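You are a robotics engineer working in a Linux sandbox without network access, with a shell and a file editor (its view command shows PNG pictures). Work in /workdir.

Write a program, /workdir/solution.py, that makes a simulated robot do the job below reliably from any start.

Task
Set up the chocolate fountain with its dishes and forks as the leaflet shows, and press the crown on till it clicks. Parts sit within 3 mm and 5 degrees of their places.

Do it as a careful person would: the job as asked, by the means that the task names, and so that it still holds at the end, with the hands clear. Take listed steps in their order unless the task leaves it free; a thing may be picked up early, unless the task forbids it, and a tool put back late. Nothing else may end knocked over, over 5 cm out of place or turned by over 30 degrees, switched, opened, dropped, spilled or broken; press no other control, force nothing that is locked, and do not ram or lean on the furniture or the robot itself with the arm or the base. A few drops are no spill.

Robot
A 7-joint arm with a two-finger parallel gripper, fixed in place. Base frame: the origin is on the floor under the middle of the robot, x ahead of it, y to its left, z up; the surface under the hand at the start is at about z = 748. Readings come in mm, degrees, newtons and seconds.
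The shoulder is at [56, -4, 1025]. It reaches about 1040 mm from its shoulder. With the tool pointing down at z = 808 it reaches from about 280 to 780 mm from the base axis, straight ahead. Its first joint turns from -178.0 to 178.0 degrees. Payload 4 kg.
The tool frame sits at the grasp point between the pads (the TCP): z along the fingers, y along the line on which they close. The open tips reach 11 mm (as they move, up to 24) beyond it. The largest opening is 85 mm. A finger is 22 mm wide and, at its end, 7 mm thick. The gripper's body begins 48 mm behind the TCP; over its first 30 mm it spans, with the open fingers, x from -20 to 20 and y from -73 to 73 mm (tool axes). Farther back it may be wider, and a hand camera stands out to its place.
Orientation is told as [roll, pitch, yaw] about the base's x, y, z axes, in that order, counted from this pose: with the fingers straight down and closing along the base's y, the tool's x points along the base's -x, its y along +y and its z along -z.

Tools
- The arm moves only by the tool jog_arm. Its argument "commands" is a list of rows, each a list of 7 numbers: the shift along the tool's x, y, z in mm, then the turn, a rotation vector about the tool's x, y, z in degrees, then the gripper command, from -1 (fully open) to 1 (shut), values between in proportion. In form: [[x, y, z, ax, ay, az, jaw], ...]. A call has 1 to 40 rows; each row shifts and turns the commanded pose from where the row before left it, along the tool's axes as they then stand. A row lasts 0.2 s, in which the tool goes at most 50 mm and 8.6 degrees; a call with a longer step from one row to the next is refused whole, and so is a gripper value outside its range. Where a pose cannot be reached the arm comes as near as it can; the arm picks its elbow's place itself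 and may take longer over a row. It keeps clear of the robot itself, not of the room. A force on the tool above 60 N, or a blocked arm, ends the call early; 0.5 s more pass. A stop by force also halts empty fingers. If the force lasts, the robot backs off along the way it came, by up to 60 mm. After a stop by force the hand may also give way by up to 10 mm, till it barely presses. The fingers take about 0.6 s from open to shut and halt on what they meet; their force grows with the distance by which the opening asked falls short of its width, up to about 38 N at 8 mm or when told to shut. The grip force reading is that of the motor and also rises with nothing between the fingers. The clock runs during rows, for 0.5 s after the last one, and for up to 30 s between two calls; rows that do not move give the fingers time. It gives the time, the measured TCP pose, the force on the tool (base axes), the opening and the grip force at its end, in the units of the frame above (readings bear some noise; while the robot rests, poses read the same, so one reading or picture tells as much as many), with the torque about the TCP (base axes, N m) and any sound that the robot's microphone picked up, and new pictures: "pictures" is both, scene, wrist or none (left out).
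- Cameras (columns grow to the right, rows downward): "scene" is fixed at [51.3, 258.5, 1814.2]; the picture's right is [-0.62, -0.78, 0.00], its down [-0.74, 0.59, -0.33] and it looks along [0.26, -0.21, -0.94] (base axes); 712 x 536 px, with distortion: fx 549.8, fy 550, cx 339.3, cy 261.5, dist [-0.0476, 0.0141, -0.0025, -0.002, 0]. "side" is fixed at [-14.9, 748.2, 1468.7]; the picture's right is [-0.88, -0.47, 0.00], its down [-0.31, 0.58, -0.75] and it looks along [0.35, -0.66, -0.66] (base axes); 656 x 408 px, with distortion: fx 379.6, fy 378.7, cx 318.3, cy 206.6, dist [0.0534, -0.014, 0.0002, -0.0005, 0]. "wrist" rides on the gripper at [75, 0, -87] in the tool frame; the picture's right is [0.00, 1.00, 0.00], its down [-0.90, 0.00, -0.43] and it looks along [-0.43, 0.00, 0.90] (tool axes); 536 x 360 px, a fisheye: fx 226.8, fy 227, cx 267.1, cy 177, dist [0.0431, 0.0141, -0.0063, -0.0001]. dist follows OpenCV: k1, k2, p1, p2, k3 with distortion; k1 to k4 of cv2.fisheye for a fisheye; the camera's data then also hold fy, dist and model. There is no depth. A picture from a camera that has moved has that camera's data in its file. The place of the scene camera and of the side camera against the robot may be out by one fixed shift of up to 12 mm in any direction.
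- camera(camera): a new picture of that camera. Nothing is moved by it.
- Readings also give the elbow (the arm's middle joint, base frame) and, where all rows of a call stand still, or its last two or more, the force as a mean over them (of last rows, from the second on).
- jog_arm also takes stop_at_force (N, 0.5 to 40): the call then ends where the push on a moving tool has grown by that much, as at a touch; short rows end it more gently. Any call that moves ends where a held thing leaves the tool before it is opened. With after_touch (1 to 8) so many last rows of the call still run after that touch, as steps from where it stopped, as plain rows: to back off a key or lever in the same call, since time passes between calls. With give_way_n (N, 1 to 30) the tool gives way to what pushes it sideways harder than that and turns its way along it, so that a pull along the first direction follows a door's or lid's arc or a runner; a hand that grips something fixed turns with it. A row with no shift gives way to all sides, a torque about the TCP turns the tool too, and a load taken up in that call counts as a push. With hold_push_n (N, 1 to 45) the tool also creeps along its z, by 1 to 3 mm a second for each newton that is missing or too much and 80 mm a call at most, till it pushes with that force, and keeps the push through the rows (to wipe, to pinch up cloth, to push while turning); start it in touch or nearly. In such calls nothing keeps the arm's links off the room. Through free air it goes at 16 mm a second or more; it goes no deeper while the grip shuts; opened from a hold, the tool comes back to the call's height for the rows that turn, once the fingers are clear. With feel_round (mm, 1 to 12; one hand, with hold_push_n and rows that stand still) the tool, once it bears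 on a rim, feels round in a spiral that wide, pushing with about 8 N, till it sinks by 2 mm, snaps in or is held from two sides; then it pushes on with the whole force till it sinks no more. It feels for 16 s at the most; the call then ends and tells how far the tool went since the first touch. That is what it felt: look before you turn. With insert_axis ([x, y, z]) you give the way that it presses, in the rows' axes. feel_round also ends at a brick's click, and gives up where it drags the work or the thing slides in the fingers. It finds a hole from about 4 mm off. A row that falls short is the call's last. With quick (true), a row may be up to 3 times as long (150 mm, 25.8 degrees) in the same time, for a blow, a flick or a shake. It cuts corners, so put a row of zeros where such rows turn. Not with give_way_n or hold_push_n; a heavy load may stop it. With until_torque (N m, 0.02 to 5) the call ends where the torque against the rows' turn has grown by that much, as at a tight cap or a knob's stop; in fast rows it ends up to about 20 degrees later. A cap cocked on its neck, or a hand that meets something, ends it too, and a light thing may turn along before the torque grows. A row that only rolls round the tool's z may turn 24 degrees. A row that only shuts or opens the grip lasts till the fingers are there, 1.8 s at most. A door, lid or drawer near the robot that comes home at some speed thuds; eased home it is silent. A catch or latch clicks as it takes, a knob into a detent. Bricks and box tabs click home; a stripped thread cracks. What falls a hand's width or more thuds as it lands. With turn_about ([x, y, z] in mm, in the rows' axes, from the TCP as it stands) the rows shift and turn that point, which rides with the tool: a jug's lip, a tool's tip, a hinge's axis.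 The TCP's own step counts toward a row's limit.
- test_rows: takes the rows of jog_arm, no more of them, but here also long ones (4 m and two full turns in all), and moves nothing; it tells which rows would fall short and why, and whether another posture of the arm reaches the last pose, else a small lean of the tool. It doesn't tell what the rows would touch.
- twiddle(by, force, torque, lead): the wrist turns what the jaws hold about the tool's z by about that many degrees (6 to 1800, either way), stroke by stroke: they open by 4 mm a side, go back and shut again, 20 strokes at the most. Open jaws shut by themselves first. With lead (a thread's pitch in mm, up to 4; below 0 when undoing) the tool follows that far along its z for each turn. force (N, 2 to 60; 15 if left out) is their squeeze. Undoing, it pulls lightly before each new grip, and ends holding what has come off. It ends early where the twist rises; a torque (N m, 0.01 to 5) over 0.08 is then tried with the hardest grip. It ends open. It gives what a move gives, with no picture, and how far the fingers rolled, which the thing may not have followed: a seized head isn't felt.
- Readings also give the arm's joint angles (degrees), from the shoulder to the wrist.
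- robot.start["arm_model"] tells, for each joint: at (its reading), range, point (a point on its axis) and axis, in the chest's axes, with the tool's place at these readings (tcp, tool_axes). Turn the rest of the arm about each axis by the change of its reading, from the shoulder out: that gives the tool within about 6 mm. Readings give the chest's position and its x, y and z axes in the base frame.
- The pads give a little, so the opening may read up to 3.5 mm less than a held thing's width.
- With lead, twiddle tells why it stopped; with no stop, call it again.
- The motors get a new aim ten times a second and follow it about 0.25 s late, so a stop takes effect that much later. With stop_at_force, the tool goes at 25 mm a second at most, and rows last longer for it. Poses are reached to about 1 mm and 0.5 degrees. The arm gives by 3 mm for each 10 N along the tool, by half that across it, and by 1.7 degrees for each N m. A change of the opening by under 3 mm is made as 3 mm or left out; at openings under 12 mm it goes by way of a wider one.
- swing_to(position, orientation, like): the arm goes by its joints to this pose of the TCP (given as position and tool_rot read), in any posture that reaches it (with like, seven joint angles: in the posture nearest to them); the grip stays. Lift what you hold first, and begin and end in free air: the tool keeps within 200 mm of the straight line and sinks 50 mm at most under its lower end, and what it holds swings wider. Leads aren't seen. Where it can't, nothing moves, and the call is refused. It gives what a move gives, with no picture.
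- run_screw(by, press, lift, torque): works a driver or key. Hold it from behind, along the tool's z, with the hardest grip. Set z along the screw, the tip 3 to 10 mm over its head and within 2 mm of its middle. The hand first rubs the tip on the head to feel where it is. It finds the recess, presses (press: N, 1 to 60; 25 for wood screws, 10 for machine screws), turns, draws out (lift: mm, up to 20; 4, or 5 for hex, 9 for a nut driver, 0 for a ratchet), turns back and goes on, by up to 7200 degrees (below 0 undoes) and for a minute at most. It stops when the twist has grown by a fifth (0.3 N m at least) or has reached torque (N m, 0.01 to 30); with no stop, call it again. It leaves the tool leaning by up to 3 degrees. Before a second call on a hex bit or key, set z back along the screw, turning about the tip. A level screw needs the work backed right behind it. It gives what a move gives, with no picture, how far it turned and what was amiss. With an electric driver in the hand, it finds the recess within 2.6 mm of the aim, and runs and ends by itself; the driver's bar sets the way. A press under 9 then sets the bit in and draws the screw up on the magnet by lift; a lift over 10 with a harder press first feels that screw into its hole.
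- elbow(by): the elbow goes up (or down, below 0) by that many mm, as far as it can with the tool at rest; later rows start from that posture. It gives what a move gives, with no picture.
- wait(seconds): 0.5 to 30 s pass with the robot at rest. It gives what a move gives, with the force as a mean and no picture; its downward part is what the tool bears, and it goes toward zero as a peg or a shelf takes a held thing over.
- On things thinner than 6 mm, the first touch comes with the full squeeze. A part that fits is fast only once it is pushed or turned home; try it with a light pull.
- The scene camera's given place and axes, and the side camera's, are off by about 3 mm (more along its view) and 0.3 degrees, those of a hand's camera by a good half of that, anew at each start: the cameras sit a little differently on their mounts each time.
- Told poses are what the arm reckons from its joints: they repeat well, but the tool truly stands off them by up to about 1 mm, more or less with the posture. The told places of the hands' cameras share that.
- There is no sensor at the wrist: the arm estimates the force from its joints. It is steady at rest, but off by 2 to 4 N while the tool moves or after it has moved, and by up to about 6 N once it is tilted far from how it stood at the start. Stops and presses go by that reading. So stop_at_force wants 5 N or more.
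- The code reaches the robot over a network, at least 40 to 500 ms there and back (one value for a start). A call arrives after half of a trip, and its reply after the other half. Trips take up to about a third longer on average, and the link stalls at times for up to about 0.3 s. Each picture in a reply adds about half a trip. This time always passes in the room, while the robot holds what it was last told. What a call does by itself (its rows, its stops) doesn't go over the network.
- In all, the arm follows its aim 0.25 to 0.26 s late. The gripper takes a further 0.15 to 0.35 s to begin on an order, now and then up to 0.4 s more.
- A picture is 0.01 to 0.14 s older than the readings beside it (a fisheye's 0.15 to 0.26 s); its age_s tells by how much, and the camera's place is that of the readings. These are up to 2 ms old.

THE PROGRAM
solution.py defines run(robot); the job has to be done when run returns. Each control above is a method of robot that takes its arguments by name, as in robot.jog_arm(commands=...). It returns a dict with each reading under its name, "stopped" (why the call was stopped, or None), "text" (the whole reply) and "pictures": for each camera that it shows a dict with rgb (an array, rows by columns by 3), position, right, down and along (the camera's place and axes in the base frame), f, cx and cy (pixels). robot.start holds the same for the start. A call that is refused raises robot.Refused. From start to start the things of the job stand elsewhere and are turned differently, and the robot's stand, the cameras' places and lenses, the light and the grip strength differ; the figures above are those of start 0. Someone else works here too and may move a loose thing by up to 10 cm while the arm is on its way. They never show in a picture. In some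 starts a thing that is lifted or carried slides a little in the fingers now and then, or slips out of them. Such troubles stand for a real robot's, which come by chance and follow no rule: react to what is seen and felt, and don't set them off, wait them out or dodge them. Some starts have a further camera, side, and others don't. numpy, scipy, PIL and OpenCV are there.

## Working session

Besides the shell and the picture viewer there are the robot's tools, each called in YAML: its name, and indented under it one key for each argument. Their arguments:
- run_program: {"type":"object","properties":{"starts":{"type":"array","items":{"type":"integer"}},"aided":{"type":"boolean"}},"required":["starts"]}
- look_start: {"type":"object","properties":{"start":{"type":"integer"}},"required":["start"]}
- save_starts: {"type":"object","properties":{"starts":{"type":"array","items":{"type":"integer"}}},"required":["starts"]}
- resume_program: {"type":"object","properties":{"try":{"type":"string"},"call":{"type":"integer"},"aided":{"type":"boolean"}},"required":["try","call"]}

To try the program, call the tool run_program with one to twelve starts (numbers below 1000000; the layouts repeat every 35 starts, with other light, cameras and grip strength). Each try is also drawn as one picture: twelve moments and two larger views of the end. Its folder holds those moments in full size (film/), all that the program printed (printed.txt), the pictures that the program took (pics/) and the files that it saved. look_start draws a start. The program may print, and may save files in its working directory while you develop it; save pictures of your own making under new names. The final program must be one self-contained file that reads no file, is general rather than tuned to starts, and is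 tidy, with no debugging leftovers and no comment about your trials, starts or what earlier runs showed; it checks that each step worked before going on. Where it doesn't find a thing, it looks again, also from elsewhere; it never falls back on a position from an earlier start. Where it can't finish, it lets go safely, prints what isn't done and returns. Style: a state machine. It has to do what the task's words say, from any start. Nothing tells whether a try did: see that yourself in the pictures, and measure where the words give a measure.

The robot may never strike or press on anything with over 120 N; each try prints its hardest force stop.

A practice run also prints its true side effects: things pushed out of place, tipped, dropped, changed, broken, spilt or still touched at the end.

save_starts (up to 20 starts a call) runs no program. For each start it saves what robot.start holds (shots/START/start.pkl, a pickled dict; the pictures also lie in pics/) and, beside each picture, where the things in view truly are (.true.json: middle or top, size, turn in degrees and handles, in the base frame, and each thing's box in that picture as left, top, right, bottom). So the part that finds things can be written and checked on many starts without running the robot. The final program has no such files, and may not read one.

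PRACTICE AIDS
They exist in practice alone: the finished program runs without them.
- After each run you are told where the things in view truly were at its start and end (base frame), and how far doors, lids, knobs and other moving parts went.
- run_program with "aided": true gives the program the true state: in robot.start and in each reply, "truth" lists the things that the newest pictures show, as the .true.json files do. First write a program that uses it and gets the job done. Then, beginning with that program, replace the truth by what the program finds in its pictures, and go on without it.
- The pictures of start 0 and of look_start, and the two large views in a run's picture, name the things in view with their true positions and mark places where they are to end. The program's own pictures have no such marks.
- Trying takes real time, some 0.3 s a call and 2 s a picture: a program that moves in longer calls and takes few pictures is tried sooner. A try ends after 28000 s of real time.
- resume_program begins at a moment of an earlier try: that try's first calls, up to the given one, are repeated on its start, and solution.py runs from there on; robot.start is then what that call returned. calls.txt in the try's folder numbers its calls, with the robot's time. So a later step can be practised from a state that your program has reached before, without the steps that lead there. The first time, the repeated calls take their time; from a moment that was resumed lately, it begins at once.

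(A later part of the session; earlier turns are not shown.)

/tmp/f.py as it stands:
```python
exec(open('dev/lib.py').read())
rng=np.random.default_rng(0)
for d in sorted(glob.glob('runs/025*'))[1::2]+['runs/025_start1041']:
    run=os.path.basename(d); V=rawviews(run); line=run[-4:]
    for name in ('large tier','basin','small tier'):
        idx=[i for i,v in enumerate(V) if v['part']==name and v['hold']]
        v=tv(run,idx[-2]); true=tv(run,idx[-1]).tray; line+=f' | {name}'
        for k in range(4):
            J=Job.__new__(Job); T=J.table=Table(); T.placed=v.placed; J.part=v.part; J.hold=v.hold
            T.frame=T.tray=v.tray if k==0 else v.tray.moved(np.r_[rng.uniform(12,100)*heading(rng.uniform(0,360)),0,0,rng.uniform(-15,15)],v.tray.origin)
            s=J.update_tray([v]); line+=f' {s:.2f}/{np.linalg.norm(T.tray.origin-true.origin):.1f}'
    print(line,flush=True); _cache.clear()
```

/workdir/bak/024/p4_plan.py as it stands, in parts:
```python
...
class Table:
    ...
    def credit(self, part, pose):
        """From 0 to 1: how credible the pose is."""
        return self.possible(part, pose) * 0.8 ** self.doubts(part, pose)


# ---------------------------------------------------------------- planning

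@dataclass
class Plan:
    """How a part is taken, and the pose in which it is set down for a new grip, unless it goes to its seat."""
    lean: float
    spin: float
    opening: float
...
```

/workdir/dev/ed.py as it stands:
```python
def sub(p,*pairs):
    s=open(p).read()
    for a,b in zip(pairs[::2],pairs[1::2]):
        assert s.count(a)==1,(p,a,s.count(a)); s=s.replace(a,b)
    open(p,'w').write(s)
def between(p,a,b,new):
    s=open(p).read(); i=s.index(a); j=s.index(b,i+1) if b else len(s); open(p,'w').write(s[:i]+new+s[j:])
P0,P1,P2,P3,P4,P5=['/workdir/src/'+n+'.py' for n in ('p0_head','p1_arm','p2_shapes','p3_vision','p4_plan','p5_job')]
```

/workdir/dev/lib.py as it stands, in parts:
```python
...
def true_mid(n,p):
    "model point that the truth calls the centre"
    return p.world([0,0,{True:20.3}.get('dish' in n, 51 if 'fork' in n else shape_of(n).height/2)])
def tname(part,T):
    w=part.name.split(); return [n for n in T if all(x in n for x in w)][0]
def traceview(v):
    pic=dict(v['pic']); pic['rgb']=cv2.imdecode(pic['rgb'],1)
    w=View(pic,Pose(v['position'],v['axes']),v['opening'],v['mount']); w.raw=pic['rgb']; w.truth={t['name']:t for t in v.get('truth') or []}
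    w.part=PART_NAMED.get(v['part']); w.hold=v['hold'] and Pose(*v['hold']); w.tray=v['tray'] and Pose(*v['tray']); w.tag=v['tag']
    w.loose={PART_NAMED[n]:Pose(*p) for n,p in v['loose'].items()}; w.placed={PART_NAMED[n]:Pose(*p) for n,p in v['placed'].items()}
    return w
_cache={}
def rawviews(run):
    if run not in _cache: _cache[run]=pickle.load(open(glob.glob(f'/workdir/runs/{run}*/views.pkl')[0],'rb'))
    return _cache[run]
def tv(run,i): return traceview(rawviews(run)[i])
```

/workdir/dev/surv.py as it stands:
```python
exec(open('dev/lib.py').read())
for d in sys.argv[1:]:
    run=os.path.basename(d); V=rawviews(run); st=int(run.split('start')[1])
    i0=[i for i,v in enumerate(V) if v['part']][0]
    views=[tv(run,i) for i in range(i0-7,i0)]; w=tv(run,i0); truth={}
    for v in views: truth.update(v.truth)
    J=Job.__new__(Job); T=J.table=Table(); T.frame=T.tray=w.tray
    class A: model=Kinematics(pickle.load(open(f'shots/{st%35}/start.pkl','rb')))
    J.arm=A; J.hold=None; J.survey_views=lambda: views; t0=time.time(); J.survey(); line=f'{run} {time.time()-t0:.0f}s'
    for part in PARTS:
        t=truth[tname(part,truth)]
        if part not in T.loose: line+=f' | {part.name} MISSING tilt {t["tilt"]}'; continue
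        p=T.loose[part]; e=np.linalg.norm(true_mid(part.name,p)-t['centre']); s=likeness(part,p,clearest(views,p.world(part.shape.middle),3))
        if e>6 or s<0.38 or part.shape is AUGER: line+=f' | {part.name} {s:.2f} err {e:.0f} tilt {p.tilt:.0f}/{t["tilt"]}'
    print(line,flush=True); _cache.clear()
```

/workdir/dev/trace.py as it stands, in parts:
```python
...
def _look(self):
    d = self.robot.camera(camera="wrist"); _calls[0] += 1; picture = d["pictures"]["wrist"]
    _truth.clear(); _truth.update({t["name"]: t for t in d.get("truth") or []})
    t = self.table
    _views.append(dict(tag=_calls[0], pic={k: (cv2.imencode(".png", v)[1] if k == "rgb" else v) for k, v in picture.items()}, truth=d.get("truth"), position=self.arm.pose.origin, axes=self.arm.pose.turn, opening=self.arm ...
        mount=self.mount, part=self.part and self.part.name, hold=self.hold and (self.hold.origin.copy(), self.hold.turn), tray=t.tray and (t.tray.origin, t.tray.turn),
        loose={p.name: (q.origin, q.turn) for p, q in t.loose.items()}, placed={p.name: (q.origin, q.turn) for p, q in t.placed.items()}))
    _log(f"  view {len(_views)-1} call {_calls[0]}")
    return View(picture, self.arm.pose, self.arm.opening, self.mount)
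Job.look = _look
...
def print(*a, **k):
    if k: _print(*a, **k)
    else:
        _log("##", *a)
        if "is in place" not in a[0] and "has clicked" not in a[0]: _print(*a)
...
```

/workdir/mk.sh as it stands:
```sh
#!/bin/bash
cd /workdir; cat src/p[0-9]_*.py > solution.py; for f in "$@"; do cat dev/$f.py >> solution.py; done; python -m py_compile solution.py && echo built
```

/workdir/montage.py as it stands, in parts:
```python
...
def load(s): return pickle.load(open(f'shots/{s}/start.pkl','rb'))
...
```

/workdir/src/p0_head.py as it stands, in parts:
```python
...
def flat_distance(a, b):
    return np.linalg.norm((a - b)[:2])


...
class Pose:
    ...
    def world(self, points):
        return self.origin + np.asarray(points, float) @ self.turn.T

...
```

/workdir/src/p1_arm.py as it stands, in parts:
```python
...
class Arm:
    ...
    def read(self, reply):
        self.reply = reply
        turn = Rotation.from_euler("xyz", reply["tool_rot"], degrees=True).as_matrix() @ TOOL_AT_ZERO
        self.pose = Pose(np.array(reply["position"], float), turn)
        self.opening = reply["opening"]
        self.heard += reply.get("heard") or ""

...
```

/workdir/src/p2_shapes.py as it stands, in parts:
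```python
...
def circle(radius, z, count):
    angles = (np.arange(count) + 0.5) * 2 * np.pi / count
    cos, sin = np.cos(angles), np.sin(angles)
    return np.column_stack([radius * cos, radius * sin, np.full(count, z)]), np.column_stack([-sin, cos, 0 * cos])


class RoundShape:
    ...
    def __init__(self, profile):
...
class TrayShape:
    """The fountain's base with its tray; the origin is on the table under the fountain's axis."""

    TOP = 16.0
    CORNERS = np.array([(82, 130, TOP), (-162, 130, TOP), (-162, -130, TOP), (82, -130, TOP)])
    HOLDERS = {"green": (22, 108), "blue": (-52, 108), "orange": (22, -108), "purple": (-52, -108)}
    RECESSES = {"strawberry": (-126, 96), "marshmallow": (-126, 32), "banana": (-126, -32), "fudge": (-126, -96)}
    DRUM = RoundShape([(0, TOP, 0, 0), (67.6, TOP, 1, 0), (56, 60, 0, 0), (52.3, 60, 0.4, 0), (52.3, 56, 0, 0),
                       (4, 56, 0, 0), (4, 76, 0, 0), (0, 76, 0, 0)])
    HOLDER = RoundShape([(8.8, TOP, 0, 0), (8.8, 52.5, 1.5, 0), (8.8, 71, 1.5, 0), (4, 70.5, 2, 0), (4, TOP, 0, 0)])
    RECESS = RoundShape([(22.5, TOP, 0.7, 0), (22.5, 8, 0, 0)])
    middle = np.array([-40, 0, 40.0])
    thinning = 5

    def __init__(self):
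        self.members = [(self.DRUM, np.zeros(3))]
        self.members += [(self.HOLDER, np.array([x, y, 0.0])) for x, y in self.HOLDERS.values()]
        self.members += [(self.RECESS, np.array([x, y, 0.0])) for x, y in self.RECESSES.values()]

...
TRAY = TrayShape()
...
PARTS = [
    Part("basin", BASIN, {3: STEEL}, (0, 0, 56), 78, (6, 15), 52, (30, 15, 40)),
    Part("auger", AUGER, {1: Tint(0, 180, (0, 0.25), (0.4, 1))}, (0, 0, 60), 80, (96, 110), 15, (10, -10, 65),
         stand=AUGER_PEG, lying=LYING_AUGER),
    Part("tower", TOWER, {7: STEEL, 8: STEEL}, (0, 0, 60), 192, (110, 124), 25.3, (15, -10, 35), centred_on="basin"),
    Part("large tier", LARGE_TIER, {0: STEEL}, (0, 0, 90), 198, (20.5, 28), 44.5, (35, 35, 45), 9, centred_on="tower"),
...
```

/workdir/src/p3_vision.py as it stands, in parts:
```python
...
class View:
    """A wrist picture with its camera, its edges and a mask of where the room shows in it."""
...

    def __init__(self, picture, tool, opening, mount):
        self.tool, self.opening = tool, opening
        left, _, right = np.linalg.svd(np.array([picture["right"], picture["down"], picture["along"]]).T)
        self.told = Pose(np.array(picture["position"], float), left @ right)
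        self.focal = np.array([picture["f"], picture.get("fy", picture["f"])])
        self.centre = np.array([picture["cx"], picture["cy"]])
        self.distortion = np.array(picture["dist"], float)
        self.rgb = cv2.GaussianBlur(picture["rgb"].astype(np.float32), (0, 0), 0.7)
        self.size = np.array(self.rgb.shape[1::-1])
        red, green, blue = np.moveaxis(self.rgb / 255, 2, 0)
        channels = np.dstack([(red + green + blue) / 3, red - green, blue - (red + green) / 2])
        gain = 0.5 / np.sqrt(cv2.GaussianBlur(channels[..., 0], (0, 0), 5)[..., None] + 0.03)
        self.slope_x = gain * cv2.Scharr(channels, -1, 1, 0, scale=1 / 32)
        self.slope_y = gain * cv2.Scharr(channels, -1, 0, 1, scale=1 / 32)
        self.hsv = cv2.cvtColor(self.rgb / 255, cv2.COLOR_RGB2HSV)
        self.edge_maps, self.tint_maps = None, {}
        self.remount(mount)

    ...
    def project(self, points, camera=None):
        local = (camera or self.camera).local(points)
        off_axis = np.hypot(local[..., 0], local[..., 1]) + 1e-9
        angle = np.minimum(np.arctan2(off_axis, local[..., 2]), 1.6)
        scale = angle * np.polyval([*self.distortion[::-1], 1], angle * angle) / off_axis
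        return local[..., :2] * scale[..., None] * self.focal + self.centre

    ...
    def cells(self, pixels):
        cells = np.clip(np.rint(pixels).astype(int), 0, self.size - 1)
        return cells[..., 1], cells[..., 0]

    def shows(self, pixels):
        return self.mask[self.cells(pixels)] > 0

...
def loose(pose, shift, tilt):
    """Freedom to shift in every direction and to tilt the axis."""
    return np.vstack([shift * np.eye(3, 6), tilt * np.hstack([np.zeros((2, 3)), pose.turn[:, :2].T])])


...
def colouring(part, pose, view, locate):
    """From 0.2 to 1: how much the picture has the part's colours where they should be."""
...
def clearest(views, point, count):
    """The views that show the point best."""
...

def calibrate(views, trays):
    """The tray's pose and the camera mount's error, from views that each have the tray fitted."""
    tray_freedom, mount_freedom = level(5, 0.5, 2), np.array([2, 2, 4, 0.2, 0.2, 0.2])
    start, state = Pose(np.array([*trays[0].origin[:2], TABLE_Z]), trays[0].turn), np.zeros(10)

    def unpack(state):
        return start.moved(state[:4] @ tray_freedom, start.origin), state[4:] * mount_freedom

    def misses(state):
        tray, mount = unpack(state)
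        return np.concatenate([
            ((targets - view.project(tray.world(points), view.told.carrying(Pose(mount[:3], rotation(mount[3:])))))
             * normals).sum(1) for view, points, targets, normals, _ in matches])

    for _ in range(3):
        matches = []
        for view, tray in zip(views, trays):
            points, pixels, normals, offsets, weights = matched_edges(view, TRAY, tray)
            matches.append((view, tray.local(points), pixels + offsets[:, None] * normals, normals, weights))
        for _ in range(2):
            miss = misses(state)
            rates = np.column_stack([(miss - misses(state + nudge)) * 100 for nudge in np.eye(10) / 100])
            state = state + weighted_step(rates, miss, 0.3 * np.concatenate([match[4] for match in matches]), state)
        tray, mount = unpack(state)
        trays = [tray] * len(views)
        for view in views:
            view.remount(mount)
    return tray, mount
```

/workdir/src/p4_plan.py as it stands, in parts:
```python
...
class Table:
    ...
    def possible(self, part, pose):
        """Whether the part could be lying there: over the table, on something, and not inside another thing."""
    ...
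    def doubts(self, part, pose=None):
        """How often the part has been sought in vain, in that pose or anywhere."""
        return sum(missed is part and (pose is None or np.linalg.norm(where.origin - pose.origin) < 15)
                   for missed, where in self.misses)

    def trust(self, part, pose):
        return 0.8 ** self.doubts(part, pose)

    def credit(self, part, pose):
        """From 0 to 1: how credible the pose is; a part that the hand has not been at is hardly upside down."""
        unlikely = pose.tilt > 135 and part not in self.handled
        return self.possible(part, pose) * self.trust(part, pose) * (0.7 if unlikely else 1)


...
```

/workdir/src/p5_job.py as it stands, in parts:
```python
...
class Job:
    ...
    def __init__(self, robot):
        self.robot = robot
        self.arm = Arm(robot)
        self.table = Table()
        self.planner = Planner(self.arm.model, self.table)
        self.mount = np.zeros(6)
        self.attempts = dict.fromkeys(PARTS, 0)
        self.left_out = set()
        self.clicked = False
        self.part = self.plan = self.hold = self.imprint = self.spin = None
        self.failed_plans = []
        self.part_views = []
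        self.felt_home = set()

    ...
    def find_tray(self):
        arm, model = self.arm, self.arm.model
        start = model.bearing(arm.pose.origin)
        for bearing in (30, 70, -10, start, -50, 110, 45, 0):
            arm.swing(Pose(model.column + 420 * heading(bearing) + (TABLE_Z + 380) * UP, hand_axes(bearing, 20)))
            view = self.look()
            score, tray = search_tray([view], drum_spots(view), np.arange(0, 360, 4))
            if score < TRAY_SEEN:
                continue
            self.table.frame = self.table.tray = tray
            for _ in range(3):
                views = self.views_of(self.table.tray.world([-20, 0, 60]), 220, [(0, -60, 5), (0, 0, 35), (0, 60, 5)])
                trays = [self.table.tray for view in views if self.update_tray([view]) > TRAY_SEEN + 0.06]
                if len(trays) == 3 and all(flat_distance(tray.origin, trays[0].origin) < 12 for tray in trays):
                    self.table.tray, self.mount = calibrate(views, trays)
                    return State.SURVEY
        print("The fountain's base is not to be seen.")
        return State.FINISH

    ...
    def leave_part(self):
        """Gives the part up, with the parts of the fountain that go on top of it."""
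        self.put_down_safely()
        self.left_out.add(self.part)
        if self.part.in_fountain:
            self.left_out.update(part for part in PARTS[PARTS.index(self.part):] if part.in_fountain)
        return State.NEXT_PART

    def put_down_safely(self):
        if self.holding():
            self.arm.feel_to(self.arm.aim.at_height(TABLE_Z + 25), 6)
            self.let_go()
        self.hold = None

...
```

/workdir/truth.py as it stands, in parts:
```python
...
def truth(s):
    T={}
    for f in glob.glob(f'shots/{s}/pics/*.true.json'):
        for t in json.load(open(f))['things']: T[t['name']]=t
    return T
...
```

```bash
cd /workdir && grep -v "^  view\|  jog\|  tray\|  plan\|  held\|  elbow" runs/034_start1076/trace.txt | cut -c1-130 | awk '/## SPILL|crown is not seated/{f=1} f' | grep -v "fork\|strawberry dish ->" | head -90; grep "search marsh" runs/034_start1076/trace.txt | head -2
```

```text
## The crown is not seated.
CHECK crown -> FIND_PART t=648 call 406 cpu 140 J3 7.3
  measure 0.27 [24. 29.] [ -0.2  -2.2 190. ] tilt 6.0 ERR [-169.9  -20.9  177.9] truetilt 131
  search crown 0.27 [-117.9  -95.2   16.5] tilt 0.0 ERR [-188.4 -169.1    4.5] truetilt 131
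  search crown 0.32 [-124.6  -94.2   34.3] tilt 169.4 ERR [-193.7 -175.4   -1.5] truetilt 131
  search crown 0.23 [ 118.6 -100.9   46. ] tilt 19.5 ERR [-16.4 -10.   33.3] truetilt 131
  search crown 0.35 [ 134.5 -109.5   15.4] tilt 0.0 ERR [ 0.2 -0.9  3.4] truetilt 131
  search crown 0.39 [-135.  -399.6   39.2] tilt 178.3 ERR [  14.5 -396.3    3.2] truetilt 131
  search crown 0.41 [ 132.5 -111.4   20. ] tilt 21.3 ERR [-2.7 -0.4  7.2] truetilt 131
FIND_PART crown -> FIND_PART t=696 call 436 cpu 208 J3 12.5
  measure 0.25 [22. 27.] [ 137.1 -118.3   19.5] tilt 18.9 ERR [ 5.6 -2.5  6.8] truetilt 131
  search crown 0.16 [  87.5 -179.8    1.7] tilt 0.0 ERR [ 16.7 -83.8 -10.3] truetilt 131
  search crown 0.30 [  69.9 -105.3   25.2] tilt 87.0 ERR [-39.9 -52.    1.8] truetilt 131
  search crown 0.20 [ 130.5 -110.1   17.9] tilt 25.1 ERR [ 1.2 -0.3  4.8] truetilt 131
  search crown 0.29 [ 134.6 -109.8   15.7] tilt 0.0 ERR [ 0.4 -1.   3.7] truetilt 131
  search crown 0.35 [-128.9 -213.9   32.8] tilt 83.7 ERR [-124.2 -259.5   10.1] truetilt 131
  search crown 0.38 [ 122.5 -107.3   36.4] tilt 38.4 ERR [-8.7 -0.5 21.8] truetilt 131
FIND_PART crown -> FIND_PART t=768 call 461 cpu 272 J3 15.4
  measure 0.17 [29.  8.] [ 127.9 -106.6   34.3] tilt 35.6 ERR [-5.7  3.5 20. ] truetilt 131
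  search crown 0.18 [ 130.5 -102.9    8.1] tilt 18.5 ERR [-4.   2.9 -4.5] truetilt 131
  search crown 0.32 [  68.6 -105.2   24.9] tilt 86.7 ERR [-41.  -52.9   1.6] truetilt 131
  search crown 0.30 [ 70.1 -25.8  67.3] tilt 33.8 ERR [-110.4    9.6   53.2] truetilt 131
  search crown 0.27 [ 134.  -109.    15.5] tilt 0.0 ERR [-0.5 -0.9  3.5] truetilt 131
  search crown 0.34 [-143.7 -211.7   29.6] tilt 84.1 ERR [-126.9 -258.2    6.8] truetilt 131
  search crown 0.36 [-127.7 -204.5   39.6] tilt 8.3 ERR [-119.3 -252.2   27.5] truetilt 131
FIND_PART crown -> FIND_PART t=842 call 487 cpu 337 J3 21.7
  measure 0.30 [39. 21.] [-131.7 -199.8   36.9] tilt 0.0 ERR [-124.3 -252.9   24.9] truetilt 131
  search crown 0.21 [-153.7 -369.9    6. ] tilt 22.7 ERR [ -23.2 -391.7   -6.9] truetilt 131
  search crown 0.33 [-136.2 -185.9   32.1] tilt 94.4 ERR [-129.  -254.9    7.2] truetilt 131
  search crown 0.38 [-139.7 -208.3   49. ] tilt 36.4 ERR [-123.8 -257.5   34.7] truetilt 131
  search crown 0.23 [-118.9 -100.7   13.9] tilt 0.0 ERR [-185.3 -173.8    1.9] truetilt 131
  search crown 0.36 [-136.  -400.3   36.9] tilt 177.9 ERR [  14.3 -397.3    0.9] truetilt 131
  search crown 0.33 [-130.8 -216.3   51.3] tilt 39.1 ERR [-115.3 -257.1   36.6] truetilt 131
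FIND_PART crown -> FIND_PART t=915 call 512 cpu 401 J3 17.6
  measure 0.36 [44. 27.] [-138.7 -208.8   45. ] tilt 36.3 ERR [-123.8 -257.2   30.7] truetilt 131
FIND_PART crown -> TAKE t=952 call 517 cpu 401 J3 4.8
  measure 0.37 [39. 32. 39.] [-138.4 -209.8   41.9] tilt 40.2 ERR [-123.7 -257.2   27. ] truetilt 131
  grip 0.0 40.6
## The fingers missed the crown.
TAKE crown -> FIND_PART t=980 call 527 cpu 413 J3 -13.8
  measure 0.22 [29. 15.] [-134.8 -211.5   47.7] tilt 34.5 ERR [-118.7 -256.6   33.6] truetilt 131
  search crown 0.20 [-122.5 -100.    13.3] tilt 0.0 ERR [-188.3 -175.8    1.3] truetilt 131
  search crown 0.34 [-129.2 -229.2   27.3] tilt 83.2 ERR [-109.7 -263.1    4.7] truetilt 131
  search crown 0.36 [-115.6 -215.4   43. ] tilt 21.9 ERR [-106.3 -252.    30.1] truetilt 131
  search crown 0.24 [-119.7  -29.7   11.9] tilt 0.0 ERR [-236.1 -124.1   -0.1] truetilt 131
  search crown 0.37 [-135.2 -400.3   37.8] tilt 178.6 ERR [  14.8 -397.     1.8] truetilt 131
  search crown 0.38 [-124.1 -219.5   50.5] tilt 35.1 ERR [-106.6 -254.8   36.3] truetilt 131
FIND_PART crown -> FIND_PART t=1022 call 553 cpu 473 J3 18.7
  measure 0.38 [44. 31.] [-125.6 -219.9   46.6] tilt 37.5 ERR [-107.2 -255.7   32.1] truetilt 131
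FIND_PART crown -> TAKE t=1059 call 558 cpu 475 J3 5.8
  measure 0.33 [43. 31. 26.] [-125.7 -219.3   45.2] tilt 35.9 ERR [-107.3 -255.5   30.9] truetilt 131
TAKE crown -> FIND_PART t=1075 call 562 cpu 483 J3 -15.4
FIND_PART crown -> LEAVE_PART t=1075 call 562 cpu 483 J3 -15.4
LEAVE_PART crown -> NEXT_PART t=1075 call 562 cpu 483 J3 -15.4
NEXT_PART fudge dish -> FIND_PART t=1075 call 562 cpu 483 J3 -15.4
  measure 0.71 [72. 69.] [-135.1 -267.    13.5] tilt 0.0 ERR [0.8 0.2 1.8] truetilt 0
FIND_PART fudge dish -> TAKE t=1086 call 569 cpu 485 J3 3.3
  measure 0.69 [73. 63. 71.] [-135.3 -267.1   13. ] tilt 0.0 ERR [ 0.8 -0.   1.3] truetilt 0
  grip 47.1 50.8
TAKE fudge dish -> CARRY t=1105 call 580 cpu 487 J3 7.4
CARRY fudge dish -> INSERT t=1110 call 583 cpu 487 J3 -10.1
INSERT fudge dish -> CHECK t=1121 call 591 cpu 488 J3 -10.1
  measure 0.70 [68. 72.] [-126.1  -95.3    9.1] tilt 0.0 ERR [ 0.7 -0.3  1.4] truetilt 0
  seated fudge dish 0.70 [-126.1  -95.3    8.8] tilt 0.0 ERR [ 0.7 -0.3  1.1] truetilt 0
CHECK fudge dish -> NEXT_PART t=1128 call 597 cpu 488 J3 -12.0
NEXT_PART banana dish -> FIND_PART t=1128 call 597 cpu 488 J3 -12.0
  measure 0.77 [78. 77.] [-135.1 -399.1   13.5] tilt 0.0 ERR [1.1 0.4 1.8] truetilt 0
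FIND_PART banana dish -> TAKE t=1132 call 601 cpu 490 J3 -3.0
  measure 0.76 [74. 79. 75.] [-135.  -399.    13.2] tilt 0.0 ERR [1.2 0.5 1.5] truetilt 0
  grip 47.1 50.9
TAKE banana dish -> CARRY t=1146 call 609 cpu 492 J3 2.1
CARRY banana dish -> INSERT t=1155 call 613 cpu 492 J3 -23.2
INSERT banana dish -> CHECK t=1167 call 621 cpu 493 J3 -22.6
  measure 0.75 [76. 73.] [-126.7  -32.6    8.8] tilt 0.0 ERR [1.  0.7 1.1] truetilt 0
  seated banana dish 0.74 [-126.8  -32.6    8.6] tilt 0.0 ERR [1.  0.7 0.9] truetilt 0
CHECK banana dish -> NEXT_PART t=1174 call 626 cpu 493 J3 -2.3
NEXT_PART marshmallow dish -> FIND_PART t=1174 call 626 cpu 493 J3 -2.3
  measure 0.07 [7. 7.] [-132.3 -199.4   11.6] tilt 0.0 ERR [-13.9   2.   -0.1] truetilt 0
  search marshmallow dish 0.12 [-158. -188.   -1.] tilt 0.0 ERR [-40.1  -8.2 -12.7] truetilt 0
  search marshmallow dish 0.21 [-119.  -228.9   28.3] tilt 94.0 ERR [-2.7 -2.6 -5.1] truetilt 0
  search marshmallow dish 0.21 [-120.1 -214.6   36.9] tilt 0.0 ERR [ 5.4 -0.3 25.2] truetilt 0
  search marshmallow dish 0.16 [-260.6  254.4   12.6] tilt 0.0 ERR [-425.7  232.     0.9] truetilt 0
  search marshmallow dish 0.26 [-104.3 -214.9   30.6] tilt 90.2 ERR [ 1.1 -2.1 -1.5] truetilt 0
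  search marshmallow dish 0.19 [-118.9 -218.5   45.6] tilt 20.3 ERR [16.  -1.5 32.6] truetilt 0
FIND_PART marshmallow dish -> FIND_PART t=1217 call 651 cpu 575 J3 19.5
  search marshmallow dish 0.17 [-247.6 -415.2   10.8] tilt 26.1 ERR [  63.  -225.4   -3. ] truetilt 0
  search marshmallow dish 0.28 [-105.5 -211.4   28.1] tilt 90.2 ERR [-0.5 -2.4 -4. ] truetilt 0
  search marshmallow dish 0.17 [ -98.8 -224.4   50.5] tilt 18.0 ERR [22.8  3.6 37.8] truetilt 0
FIND_PART marshmallow dish -> FIND_PART t=1269 call 667 cpu 641 J3 17.1
  measure 0.19 [29. 11.] [-106.5 -209.4   26.1] tilt 91.5 ERR [-1.5 -2.7 -6.5] truetilt 0
  search marshmallow dish 0.67 [-134.9 -201.2   13.3] tilt 0.0 ERR [1.5 1.  1.6] truetilt 0
  search marshmallow dish 0.12 [-158. -188.   -1.] tilt 0.0 ERR [-40.1  -8.2 -12.7] truetilt 0
```

```bash
cd /workdir && python - <<'EOF'
exec(open('dev/ed.py').read())
sub(P3,"    def __init__(self, picture, tool, opening, mount):","    def __init__(self, picture, tool, opening, mount, balance):")
sub(P3,"cv2.cvtColor(self.rgb / 255, cv2.COLOR_RGB2HSV)","cv2.cvtColor(np.minimum(self.rgb / 255 * balance, 1).astype(np.float32), cv2.COLOR_RGB2HSV)")
sub(P2,"    TOP = 16.0\n","    TOP = 16.0\n    CREAM = np.array([1.04, 1.0, 0.91])\n")
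sub(P3,"def calibrate(views, trays):",'''def colour_balance(views, tray):
    """Gains for red, green and blue that take the light's and the camera's cast out of the tray's cream."""
    bare = tray.world(circle(84, TRAY.TOP, 60)[0])
    colours = []
    for view in views:
        pixels = view.project(bare)
        colours.append(view.rgb[view.cells(pixels[view.shows(pixels)])] + 1)
    colours = np.vstack(colours)
    gains = TRAY.CREAM / np.median(colours / colours[:, 1:2], axis=0)
    return gains / gains.min()


def calibrate(views, trays):''')
sub(P5,"        self.mount = np.zeros(6)\n","        self.mount, self.balance = np.zeros(6), np.ones(3)\n")
sub(P5,"self.arm.opening, self.mount)","self.arm.opening, self.mount, self.balance)")
sub(P5,"calibrate(views, trays)\n","calibrate(views, trays)\n                    self.balance = colour_balance(views, self.table.tray)\n")
sub(P4,'''        """From 0 to 1: how credible the pose is; a part that the hand has not been at is hardly upside down."""
        unlikely = pose.tilt > 135 and part not in self.handled
        return self.possible(part, pose) * self.trust(part, pose) * (0.7 if unlikely else 1)
''','''        """From 0 to 1: how credible the pose is.

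        A part that the hand has not been at is hardly upside down, and what shows where another part is
        known to be is more likely that one.
        """
        middle = pose.world(part.shape.middle)
        unlikely = (pose.tilt > 135 and part not in self.handled) or any(
            other is not part and flat_distance(middle, where.world(other.shape.middle)) < other.shape.radius
            for other, where in self.loose.items())
        return self.possible(part, pose) * self.trust(part, pose) * (0.7 if unlikely else 1)
''')
sub(P5,'''        self.put_down_safely()
        self.left_out.add(self.part)
''','''        self.put_down_safely()
        self.table.forget_if_doubted(self.part)
        self.left_out.add(self.part)
''')
sub(P4,'''    def trust(self, part, pose):''','''    def forget_if_doubted(self, part):
        if part in self.loose and self.doubts(part, self.loose[part]):
            del self.loose[part]

    def trust(self, part, pose):''')
EOF
sed -i "s/w=View(pic,Pose(v\['position'\],v\['axes'\]),v\['opening'\],v\['mount'\])/w=View(pic,Pose(v['position'],v['axes']),v['opening'],v['mount'],v.get('balance',np.ones(3)) if bal is None else bal)/; s/def traceview(v):/def traceview(v,bal=None):/; s/def tv(run,i): return traceview(rawviews(run)\[i\])/def tv(run,i,bal=None): return traceview(rawviews(run)[i],bal)/" dev/lib.py
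sed -i "s/self.arm.opening, self.mount)/self.arm.opening, self.mount, self.balance)/; s/mount=self.mount, part/mount=self.mount, balance=self.balance, part/" dev/trace.py
cat >> dev/lib.py <<'EOF'
def run_balance(run):
    V=rawviews(run); i0=[i for i,v in enumerate(V) if v['part']][0]
    return colour_balance([tv(run,i,np.ones(3)) for i in range(i0-10,i0-7)],Pose(*V[i0]['tray']))
EOF
cat > dev/bal.py <<'EOF'
exec(open('dev/lib.py').read())
out={}
for d in sorted(glob.glob('runs/0[23]*/views.pkl'))[int(sys.argv[1])::2]:
    run=d.split('/')[1]; V=rawviews(run)
    try: i0=[i for i,v in enumerate(V) if v['part']][0]
    except IndexError: continue
    g=run_balance(run); row={'g':g}
    for tag,bal in (('raw',np.ones(3)),('bal',g)):
        views=[tv(run,i,bal) for i in range(i0-7,i0)]; truth={}
        for v in views: truth.update(v.truth)
        for part in PARTS:
            try: t=truth[tname(part,truth)]
            except IndexError: continue
            if t['tilt']>3: continue
            p=Pose(np.zeros(3)); p=Pose(np.array(t['centre'])-true_mid(part.name,p)); near=clearest(views,p.world(part.shape.middle),3)
            col=lambda q: np.mean([colouring(q,p,v,View.project) for v in near])
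            row[tag,part.name]=(col(part),max([col(q) for q in PARTS if q.shape is part.shape and q is not part] or [0]))
    out[run]=row; _cache.clear()
pickle.dump(out,open(f'/tmp/bal{sys.argv[1]}.pkl','wb'))
EOF
(timeout 560 python dev/bal.py 0 & timeout 560 python dev/bal.py 1; wait); cat > /tmp/b2.py <<'EOF'
import pickle,numpy as np
np.set_printoptions(precision=2,suppress=True,linewidth=170)
D={**pickle.load(open('/tmp/bal0.pkl','rb')),**pickle.load(open('/tmp/bal1.pkl','rb'))}
G=np.array([r['g']/r['g'][1] for r in D.values()]); print(len(D),np.percentile(G,[0,5,50,95,100],axis=0).T)
names=[k[1] for k in D['034_start1071'] if k!='g' and k[0]=='raw']
for n in names:
    s=''
    for tag in('raw','bal'):
        A=np.array([r[tag,n] for r in D.values() if (tag,n) in r]); s+=f' {tag} own {np.percentile(A[:,0],[0,5,50])} other {np.percentile(A[:,1],[95,100])}'
    print(f'{n:17}',s,np.array(D['034_start1073'].get(('bal',n),[])))
EOF
python /tmp/b2.py
```

```text
92 [[0.74 0.94 0.99 1.06 1.14]
 [1.   1.   1.   1.   1.  ]
 [0.9  0.95 1.03 1.12 1.24]]
basin              raw own [0.63 1.   1.  ] other [0. 0.] bal own [1. 1. 1.] other [0. 0.] [1. 0.]
auger              raw own [0.23 1.   1.  ] other [0. 0.] bal own [1. 1. 1.] other [0. 0.] [1. 0.]
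tower              raw own [0.42 0.95 1.  ] other [0. 0.] bal own [0.95 0.95 1.  ] other [0. 0.] [1. 0.]
large tier         raw own [0.82 1.   1.  ] other [0. 0.] bal own [1. 1. 1.] other [0. 0.] [1. 0.]
middle tier        raw own [0.76 1.   1.  ] other [0. 0.] bal own [1. 1. 1.] other [0. 0.] [1. 0.]
small tier         raw own [0.82 1.   1.  ] other [0. 0.] bal own [1. 1. 1.] other [0. 0.] [1. 0.]
crown              raw own [0.72 1.   1.  ] other [0. 0.] bal own [1. 1. 1.] other [0. 0.] [1. 0.]
fudge dish         raw own [0.61 0.93 1.  ] other [0.45 0.58] bal own [0.61 0.95 1.  ] other [0.45 0.58] [1.   0.33]
banana dish        raw own [0.95 0.97 1.  ] other [0.58 0.72] bal own [0.96 0.99 1.  ] other [0.58 0.77] []
marshmallow dish   raw own [0.56 0.93 0.97] other [0.43 0.61] bal own [0.95 0.95 0.98] other [0.41 0.41] [0.95 0.41]
strawberry dish    raw own [0.92 0.95 1.  ] other [0.42 0.56] bal own [0.94 0.95 1.  ] other [0.42 0.56] [1.   0.22]
green fork         raw own [0.79 1.   1.  ] other [0.2 0.2] bal own [0.97 1.   1.  ] other [0.2 0.2] [1.  0.2]
blue fork          raw own [0.82 0.92 1.  ] other [0.2 0.2] bal own [0.83 0.96 1.  ] other [0.2 0.2] [1.  0.2]
orange fork        raw own [0.66 0.91 1.  ] other [0.2 0.2] bal own [0.65 0.92 1.  ] other [0.2 0.2] [1.  0.2]
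purple fork        raw own [0.58 0.73 0.95] other [0.68 0.68] bal own [0.73 0.76 0.99] other [0.68 0.68] [1.  0.2]
```

```bash
cd /workdir && ./mk.sh && sed -i 's/views=\[tv(run,i) for i in range(i0-7,i0)\]/g=run_balance(run); views=[tv(run,i,g) for i in range(i0-7,i0)]/' dev/surv.py && (timeout 570 python dev/surv.py runs/034_start1073 runs/024_start1031 runs/021_start1004 runs/020_start237 runs/027_start1046 runs/034_start1077 > /tmp/a.txt 2>&1 & timeout 570 python dev/surv.py runs/034_start1076 runs/026_start1051 runs/022_start1015 runs/026_start1048 runs/034_start1070 runs/034_start1074 > /tmp/b.txt 2>&1; wait); cat /tmp/a.txt /tmp/b.txt
```

```text
built
034_start1073 61s | auger 0.79 err 2 tilt 0/0
024_start1031 61s | auger 0.57 err 2 tilt 0/0
021_start1004 59s | auger 0.70 err 1 tilt 0/0
020_start237 70s | auger 0.60 err 1 tilt 0/0 | fudge dish 0.32 err 1 tilt 0/0
027_start1046 70s | auger 0.52 err 1 tilt 0/0 | tower 0.37 err 2 tilt 0/0 | fudge dish 0.32 err 6 tilt 0/0
034_start1077 53s | auger 0.72 err 1 tilt 0/0
034_start1076 63s | auger 0.66 err 2 tilt 0/0
026_start1051 60s | auger 0.70 err 1 tilt 0/0
022_start1015 61s | auger 0.57 err 1 tilt 0/0 | crown 0.36 err 3 tilt 20/24
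026_start1048 58s | auger 0.68 err 2 tilt 0/0
034_start1070 60s | auger 0.56 err 1 tilt 0/0
034_start1074 58s | auger 0.67 err 2 tilt 0/0 | fudge dish 0.38 err 3 tilt 16/19
```

save_starts:
  starts: [3000,3001,3002,3003,3004,3005,3006,3007,3008,3009,3010,3011,3012,3013,3014,3015,3016,3017,3018,3019]

```text
shots/3000: start.pkl, pics/000_scene.true.json, pics/000_wrist.true.json, pics/000_side.true.json
shots/3001: start.pkl, pics/000_scene.true.json, pics/000_wrist.true.json, pics/000_side.true.json
shots/3002: start.pkl, pics/000_scene.true.json, pics/000_wrist.true.json, pics/000_side.true.json
shots/3003: start.pkl, pics/000_scene.true.json, pics/000_wrist.true.json, pics/000_side.true.json
shots/3004: start.pkl, pics/000_scene.true.json, pics/000_wrist.true.json, pics/000_side.true.json
shots/3005: start.pkl, pics/000_scene.true.json, pics/000_wrist.true.json, pics/000_side.true.json
shots/3006: start.pkl, pics/000_scene.true.json, pics/000_wrist.true.json, pics/000_side.true.json
shots/3007: start.pkl, pics/000_scene.true.json, pics/000_wrist.true.json, pics/000_side.true.json
shots/3008: start.pkl, pics/000_scene.true.json, pics/000_wrist.true.json, pics/000_side.true.json
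shots/3009: start.pkl, pics/000_scene.true.json, pics/000_wrist.true.json, pics/000_side.true.json
shots/3010: start.pkl, pics/000_scene.true.json, pics/000_wrist.true.json, pics/000_side.true.json
shots/3011: start.pkl, pics/000_scene.true.json, pics/000_wrist.true.json, pics/000_side.true.json
shots/3012: start.pkl, pics/000_scene.true.json, pics/000_wrist.true.json, pics/000_side.true.json
shots/3013: start.pkl, pics/000_scene.true.json, pics/000_wrist.true.json, pics/000_side.true.json
shots/3014: start.pkl, pics/000_scene.true.json, pics/000_wrist.true.json, pics/000_side.true.json
shots/3015: start.pkl, pics/000_scene.true.json, pics/000_wrist.true.json, pics/000_side.true.json
shots/3016: start.pkl, pics/000_scene.true.json, pics/000_wrist.true.json, pics/000_side.true.json
shots/3017: start.pkl, pics/000_scene.true.json, pics/000_wrist.true.json, pics/000_side.true.json
shots/3018: start.pkl, pics/000_scene.true.json, pics/000_wrist.true.json, pics/000_side.true.json
shots/3019: start.pkl, pics/000_scene.true.json, pics/000_wrist.true.json, pics/000_side.true.json
```

```bash
cd /workdir; ls shots | wc -l; ls shots | sort -n | tr '\n' ' '
```

```text
55
0 1 2 3 4 5 6 7 8 9 10 11 12 13 14 15 16 17 18 19 20 21 22 23 24 25 26 27 28 29 30 31 32 33 34 3000 3001 3002 3003 3004 3005 3006 3007 3008 3009 3010 3011 3012 3013 3014 3015 3016 3017 3018 3019 
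```

save_starts:
  starts: [3020,3021,3022,3023,3024,3025,3026,3027,3028,3029,3030,3031,3032,3033,3034,3035,3036,3037,3038,3039]

```text
shots/3020: start.pkl, pics/000_scene.true.json, pics/000_wrist.true.json, pics/000_side.true.json
shots/3021: start.pkl, pics/000_scene.true.json, pics/000_wrist.true.json, pics/000_side.true.json
shots/3022: start.pkl, pics/000_scene.true.json, pics/000_wrist.true.json, pics/000_side.true.json
shots/3023: start.pkl, pics/000_scene.true.json, pics/000_wrist.true.json, pics/000_side.true.json
shots/3024: start.pkl, pics/000_scene.true.json, pics/000_wrist.true.json, pics/000_side.true.json
shots/3025: start.pkl, pics/000_scene.true.json, pics/000_wrist.true.json, pics/000_side.true.json
shots/3026: start.pkl, pics/000_scene.true.json, pics/000_wrist.true.json, pics/000_side.true.json
shots/3027: start.pkl, pics/000_scene.true.json, pics/000_wrist.true.json, pics/000_side.true.json
shots/3028: start.pkl, pics/000_scene.true.json, pics/000_wrist.true.json, pics/000_side.true.json
shots/3029: start.pkl, pics/000_scene.true.json, pics/000_wrist.true.json, pics/000_side.true.json
shots/3030: start.pkl, pics/000_scene.true.json, pics/000_wrist.true.json, pics/000_side.true.json
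shots/3031: start.pkl, pics/000_scene.true.json, pics/000_wrist.true.json, pics/000_side.true.json
shots/3032: start.pkl, pics/000_scene.true.json, pics/000_wrist.true.json, pics/000_side.true.json
shots/3033: start.pkl, pics/000_scene.true.json, pics/000_wrist.true.json, pics/000_side.true.json
shots/3034: start.pkl, pics/000_scene.true.json, pics/000_wrist.true.json, pics/000_side.true.json
shots/3035: start.pkl, pics/000_scene.true.json, pics/000_wrist.true.json, pics/000_side.true.json
shots/3036: start.pkl, pics/000_scene.true.json, pics/000_wrist.true.json, pics/000_side.true.json
shots/3037: start.pkl, pics/000_scene.true.json, pics/000_wrist.true.json, pics/000_side.true.json
shots/3038: start.pkl, pics/000_scene.true.json, pics/000_wrist.true.json, pics/000_side.true.json
shots/3039: start.pkl, pics/000_scene.true.json, pics/000_wrist.true.json, pics/000_side.true.json
```

save_starts:
  starts: [3040,3041,3042,3043,3044,3045,3046,3047,3048,3049,3050,3051,3052,3053,3054,3055,3056,3057,3058,3059]

```text
shots/3040: start.pkl, pics/000_scene.true.json, pics/000_wrist.true.json, pics/000_side.true.json
shots/3041: start.pkl, pics/000_scene.true.json, pics/000_wrist.true.json, pics/000_side.true.json
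shots/3042: start.pkl, pics/000_scene.true.json, pics/000_wrist.true.json, pics/000_side.true.json
shots/3043: start.pkl, pics/000_scene.true.json, pics/000_wrist.true.json, pics/000_side.true.json
shots/3044: start.pkl, pics/000_scene.true.json, pics/000_wrist.true.json, pics/000_side.true.json
shots/3045: start.pkl, pics/000_scene.true.json, pics/000_wrist.true.json, pics/000_side.true.json
shots/3046: start.pkl, pics/000_scene.true.json, pics/000_wrist.true.json, pics/000_side.true.json
shots/3047: start.pkl, pics/000_scene.true.json, pics/000_wrist.true.json, pics/000_side.true.json
shots/3048: start.pkl, pics/000_scene.true.json, pics/000_wrist.true.json, pics/000_side.true.json
shots/3049: start.pkl, pics/000_scene.true.json, pics/000_wrist.true.json, pics/000_side.true.json
shots/3050: start.pkl, pics/000_scene.true.json, pics/000_wrist.true.json, pics/000_side.true.json
shots/3051: start.pkl, pics/000_scene.true.json, pics/000_wrist.true.json, pics/000_side.true.json
shots/3052: start.pkl, pics/000_scene.true.json, pics/000_wrist.true.json, pics/000_side.true.json
shots/3053: start.pkl, pics/000_scene.true.json, pics/000_wrist.true.json, pics/000_side.true.json
shots/3054: start.pkl, pics/000_scene.true.json, pics/000_wrist.true.json, pics/000_side.true.json
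shots/3055: start.pkl, pics/000_scene.true.json, pics/000_wrist.true.json, pics/000_side.true.json
shots/3056: start.pkl, pics/000_scene.true.json, pics/000_wrist.true.json, pics/000_side.true.json
shots/3057: start.pkl, pics/000_scene.true.json, pics/000_wrist.true.json, pics/000_side.true.json
shots/3058: start.pkl, pics/000_scene.true.json, pics/000_wrist.true.json, pics/000_side.true.json
shots/3059: start.pkl, pics/000_scene.true.json, pics/000_wrist.true.json, pics/000_side.true.json
```

save_starts:
  starts: [3060,3061,3062,3063,3064,3065,3066,3067,3068,3069,3070,3071,3072,3073,3074,3075,3076,3077,3078,3079]

```text
shots/3060: start.pkl, pics/000_scene.true.json, pics/000_wrist.true.json, pics/000_side.true.json
shots/3061: start.pkl, pics/000_scene.true.json, pics/000_wrist.true.json, pics/000_side.true.json
shots/3062: start.pkl, pics/000_scene.true.json, pics/000_wrist.true.json, pics/000_side.true.json
shots/3063: start.pkl, pics/000_scene.true.json, pics/000_wrist.true.json, pics/000_side.true.json
shots/3064: start.pkl, pics/000_scene.true.json, pics/000_wrist.true.json, pics/000_side.true.json
shots/3065: start.pkl, pics/000_scene.true.json, pics/000_wrist.true.json, pics/000_side.true.json
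shots/3066: start.pkl, pics/000_scene.true.json, pics/000_wrist.true.json, pics/000_side.true.json
shots/3067: start.pkl, pics/000_scene.true.json, pics/000_wrist.true.json, pics/000_side.true.json
shots/3068: start.pkl, pics/000_scene.true.json, pics/000_wrist.true.json, pics/000_side.true.json
shots/3069: start.pkl, pics/000_scene.true.json, pics/000_wrist.true.json, pics/000_side.true.json
shots/3070: start.pkl, pics/000_scene.true.json, pics/000_wrist.true.json, pics/000_side.true.json
shots/3071: start.pkl, pics/000_scene.true.json, pics/000_wrist.true.json, pics/000_side.true.json
shots/3072: start.pkl, pics/000_scene.true.json, pics/000_wrist.true.json, pics/000_side.true.json
shots/3073: start.pkl, pics/000_scene.true.json, pics/000_wrist.true.json, pics/000_side.true.json
shots/3074: start.pkl, pics/000_scene.true.json, pics/000_wrist.true.json, pics/000_side.true.json
shots/3075: start.pkl, pics/000_scene.true.json, pics/000_wrist.true.json, pics/000_side.true.json
shots/3076: start.pkl, pics/000_scene.true.json, pics/000_wrist.true.json, pics/000_side.true.json
shots/3077: start.pkl, pics/000_scene.true.json, pics/000_wrist.true.json, pics/000_side.true.json
shots/3078: start.pkl, pics/000_scene.true.json, pics/000_wrist.true.json, pics/000_side.true.json
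shots/3079: start.pkl, pics/000_scene.true.json, pics/000_wrist.true.json, pics/000_side.true.json
```

save_starts:
  starts: [3080,3081,3082,3083,3084,3085,3086,3087,3088,3089,3090,3091,3092,3093,3094,3095,3096,3097,3098,1073]

```text
shots/3080: start.pkl, pics/000_scene.true.json, pics/000_wrist.true.json, pics/000_side.true.json
shots/3081: start.pkl, pics/000_scene.true.json, pics/000_wrist.true.json, pics/000_side.true.json
shots/3082: start.pkl, pics/000_scene.true.json, pics/000_wrist.true.json, pics/000_side.true.json
shots/3083: start.pkl, pics/000_scene.true.json, pics/000_wrist.true.json, pics/000_side.true.json
shots/3084: start.pkl, pics/000_scene.true.json, pics/000_wrist.true.json, pics/000_side.true.json
shots/3085: start.pkl, pics/000_scene.true.json, pics/000_wrist.true.json, pics/000_side.true.json
shots/3086: start.pkl, pics/000_scene.true.json, pics/000_wrist.true.json, pics/000_side.true.json
shots/3087: start.pkl, pics/000_scene.true.json, pics/000_wrist.true.json, pics/000_side.true.json
shots/3088: start.pkl, pics/000_scene.true.json, pics/000_wrist.true.json, pics/000_side.true.json
shots/3089: start.pkl, pics/000_scene.true.json, pics/000_wrist.true.json, pics/000_side.true.json
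shots/3090: start.pkl, pics/000_scene.true.json, pics/000_wrist.true.json, pics/000_side.true.json
shots/3091: start.pkl, pics/000_scene.true.json, pics/000_wrist.true.json, pics/000_side.true.json
shots/3092: start.pkl, pics/000_scene.true.json, pics/000_wrist.true.json, pics/000_side.true.json
shots/3093: start.pkl, pics/000_scene.true.json, pics/000_wrist.true.json, pics/000_side.true.json
shots/3094: start.pkl, pics/000_scene.true.json, pics/000_wrist.true.json, pics/000_side.true.json
shots/3095: start.pkl, pics/000_scene.true.json, pics/000_wrist.true.json, pics/000_side.true.json
shots/3096: start.pkl, pics/000_scene.true.json, pics/000_wrist.true.json, pics/000_side.true.json
shots/3097: start.pkl, pics/000_scene.true.json, pics/000_wrist.true.json, pics/000_side.true.json
shots/3098: start.pkl, pics/000_scene.true.json, pics/000_wrist.true.json, pics/000_side.true.json
shots/1073: start.pkl, pics/000_scene.true.json, pics/000_wrist.true.json, pics/000_side.true.json
```

```bash
cd /workdir && cat > dev/tails.py <<'EOF'
import pickle,glob,os,numpy as np,cv2
np.set_printoptions(precision=2,suppress=True,linewidth=170)
def stats(n):
    im=pickle.load(open(f'shots/{n}/start.pkl','rb'))['pictures']['wrist']['rgb'].astype(np.float32)[10:220,110:430]
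    m=im.reshape(-1,3).mean(0)+1; g=im.mean(2)
    fine=np.abs(g-cv2.GaussianBlur(g,(0,0),1)); coarse=np.abs(g-cv2.GaussianBlur(g,(0,0),3))
    return np.log([m[0]/m[1],m[2]/m[1],m[1],np.percentile(fine,98)/np.percentile(coarse,98),np.percentile(fine,30)+.05])
N=sorted(int(os.path.basename(d)) for d in glob.glob('shots/*')); S={n:stats(n) for n in N}
R={n:S[n]-np.median([S[m] for m in N if m%35==n%35],0) for n in N}
for i,name in enumerate(['R/G','B/G','bright','sharp','noise']):
    k=sorted(N,key=lambda n:R[n][i]); print(name,[(n,round(float(np.exp(R[n][i])),2)) for n in k[:4]+k[-4:]])
EOF
python dev/tails.py
```

```text
R/G [(3001, 0.85), (3085, 0.89), (3087, 0.9), (3090, 0.91), (3045, 1.1), (17, 1.1), (3031, 1.16), (1073, 1.26)]
B/G [(3031, 0.87), (3022, 0.88), (1073, 0.88), (3044, 0.9), (3060, 1.09), (3039, 1.1), (3029, 1.1), (3001, 1.14)]
bright [(3050, 0.73), (31, 0.77), (3027, 0.79), (3010, 0.81), (3075, 1.28), (3039, 1.32), (3001, 1.4), (3023, 1.44)]
sharp [(3010, 0.66), (3049, 0.7), (3094, 0.72), (32, 0.75), (3020, 1.29), (3040, 1.31), (3067, 1.35), (3063, 1.38)]
noise [(3081, 0.57), (3098, 0.58), (3010, 0.6), (3078, 0.61), (3083, 1.51), (3004, 1.6), (3073, 1.67), (3020, 1.8)]
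```

```bash
cd /workdir && mkdir -p bak/035 && cp src/*.py bak/035/ && ./mk.sh trace
```

```text
built
```

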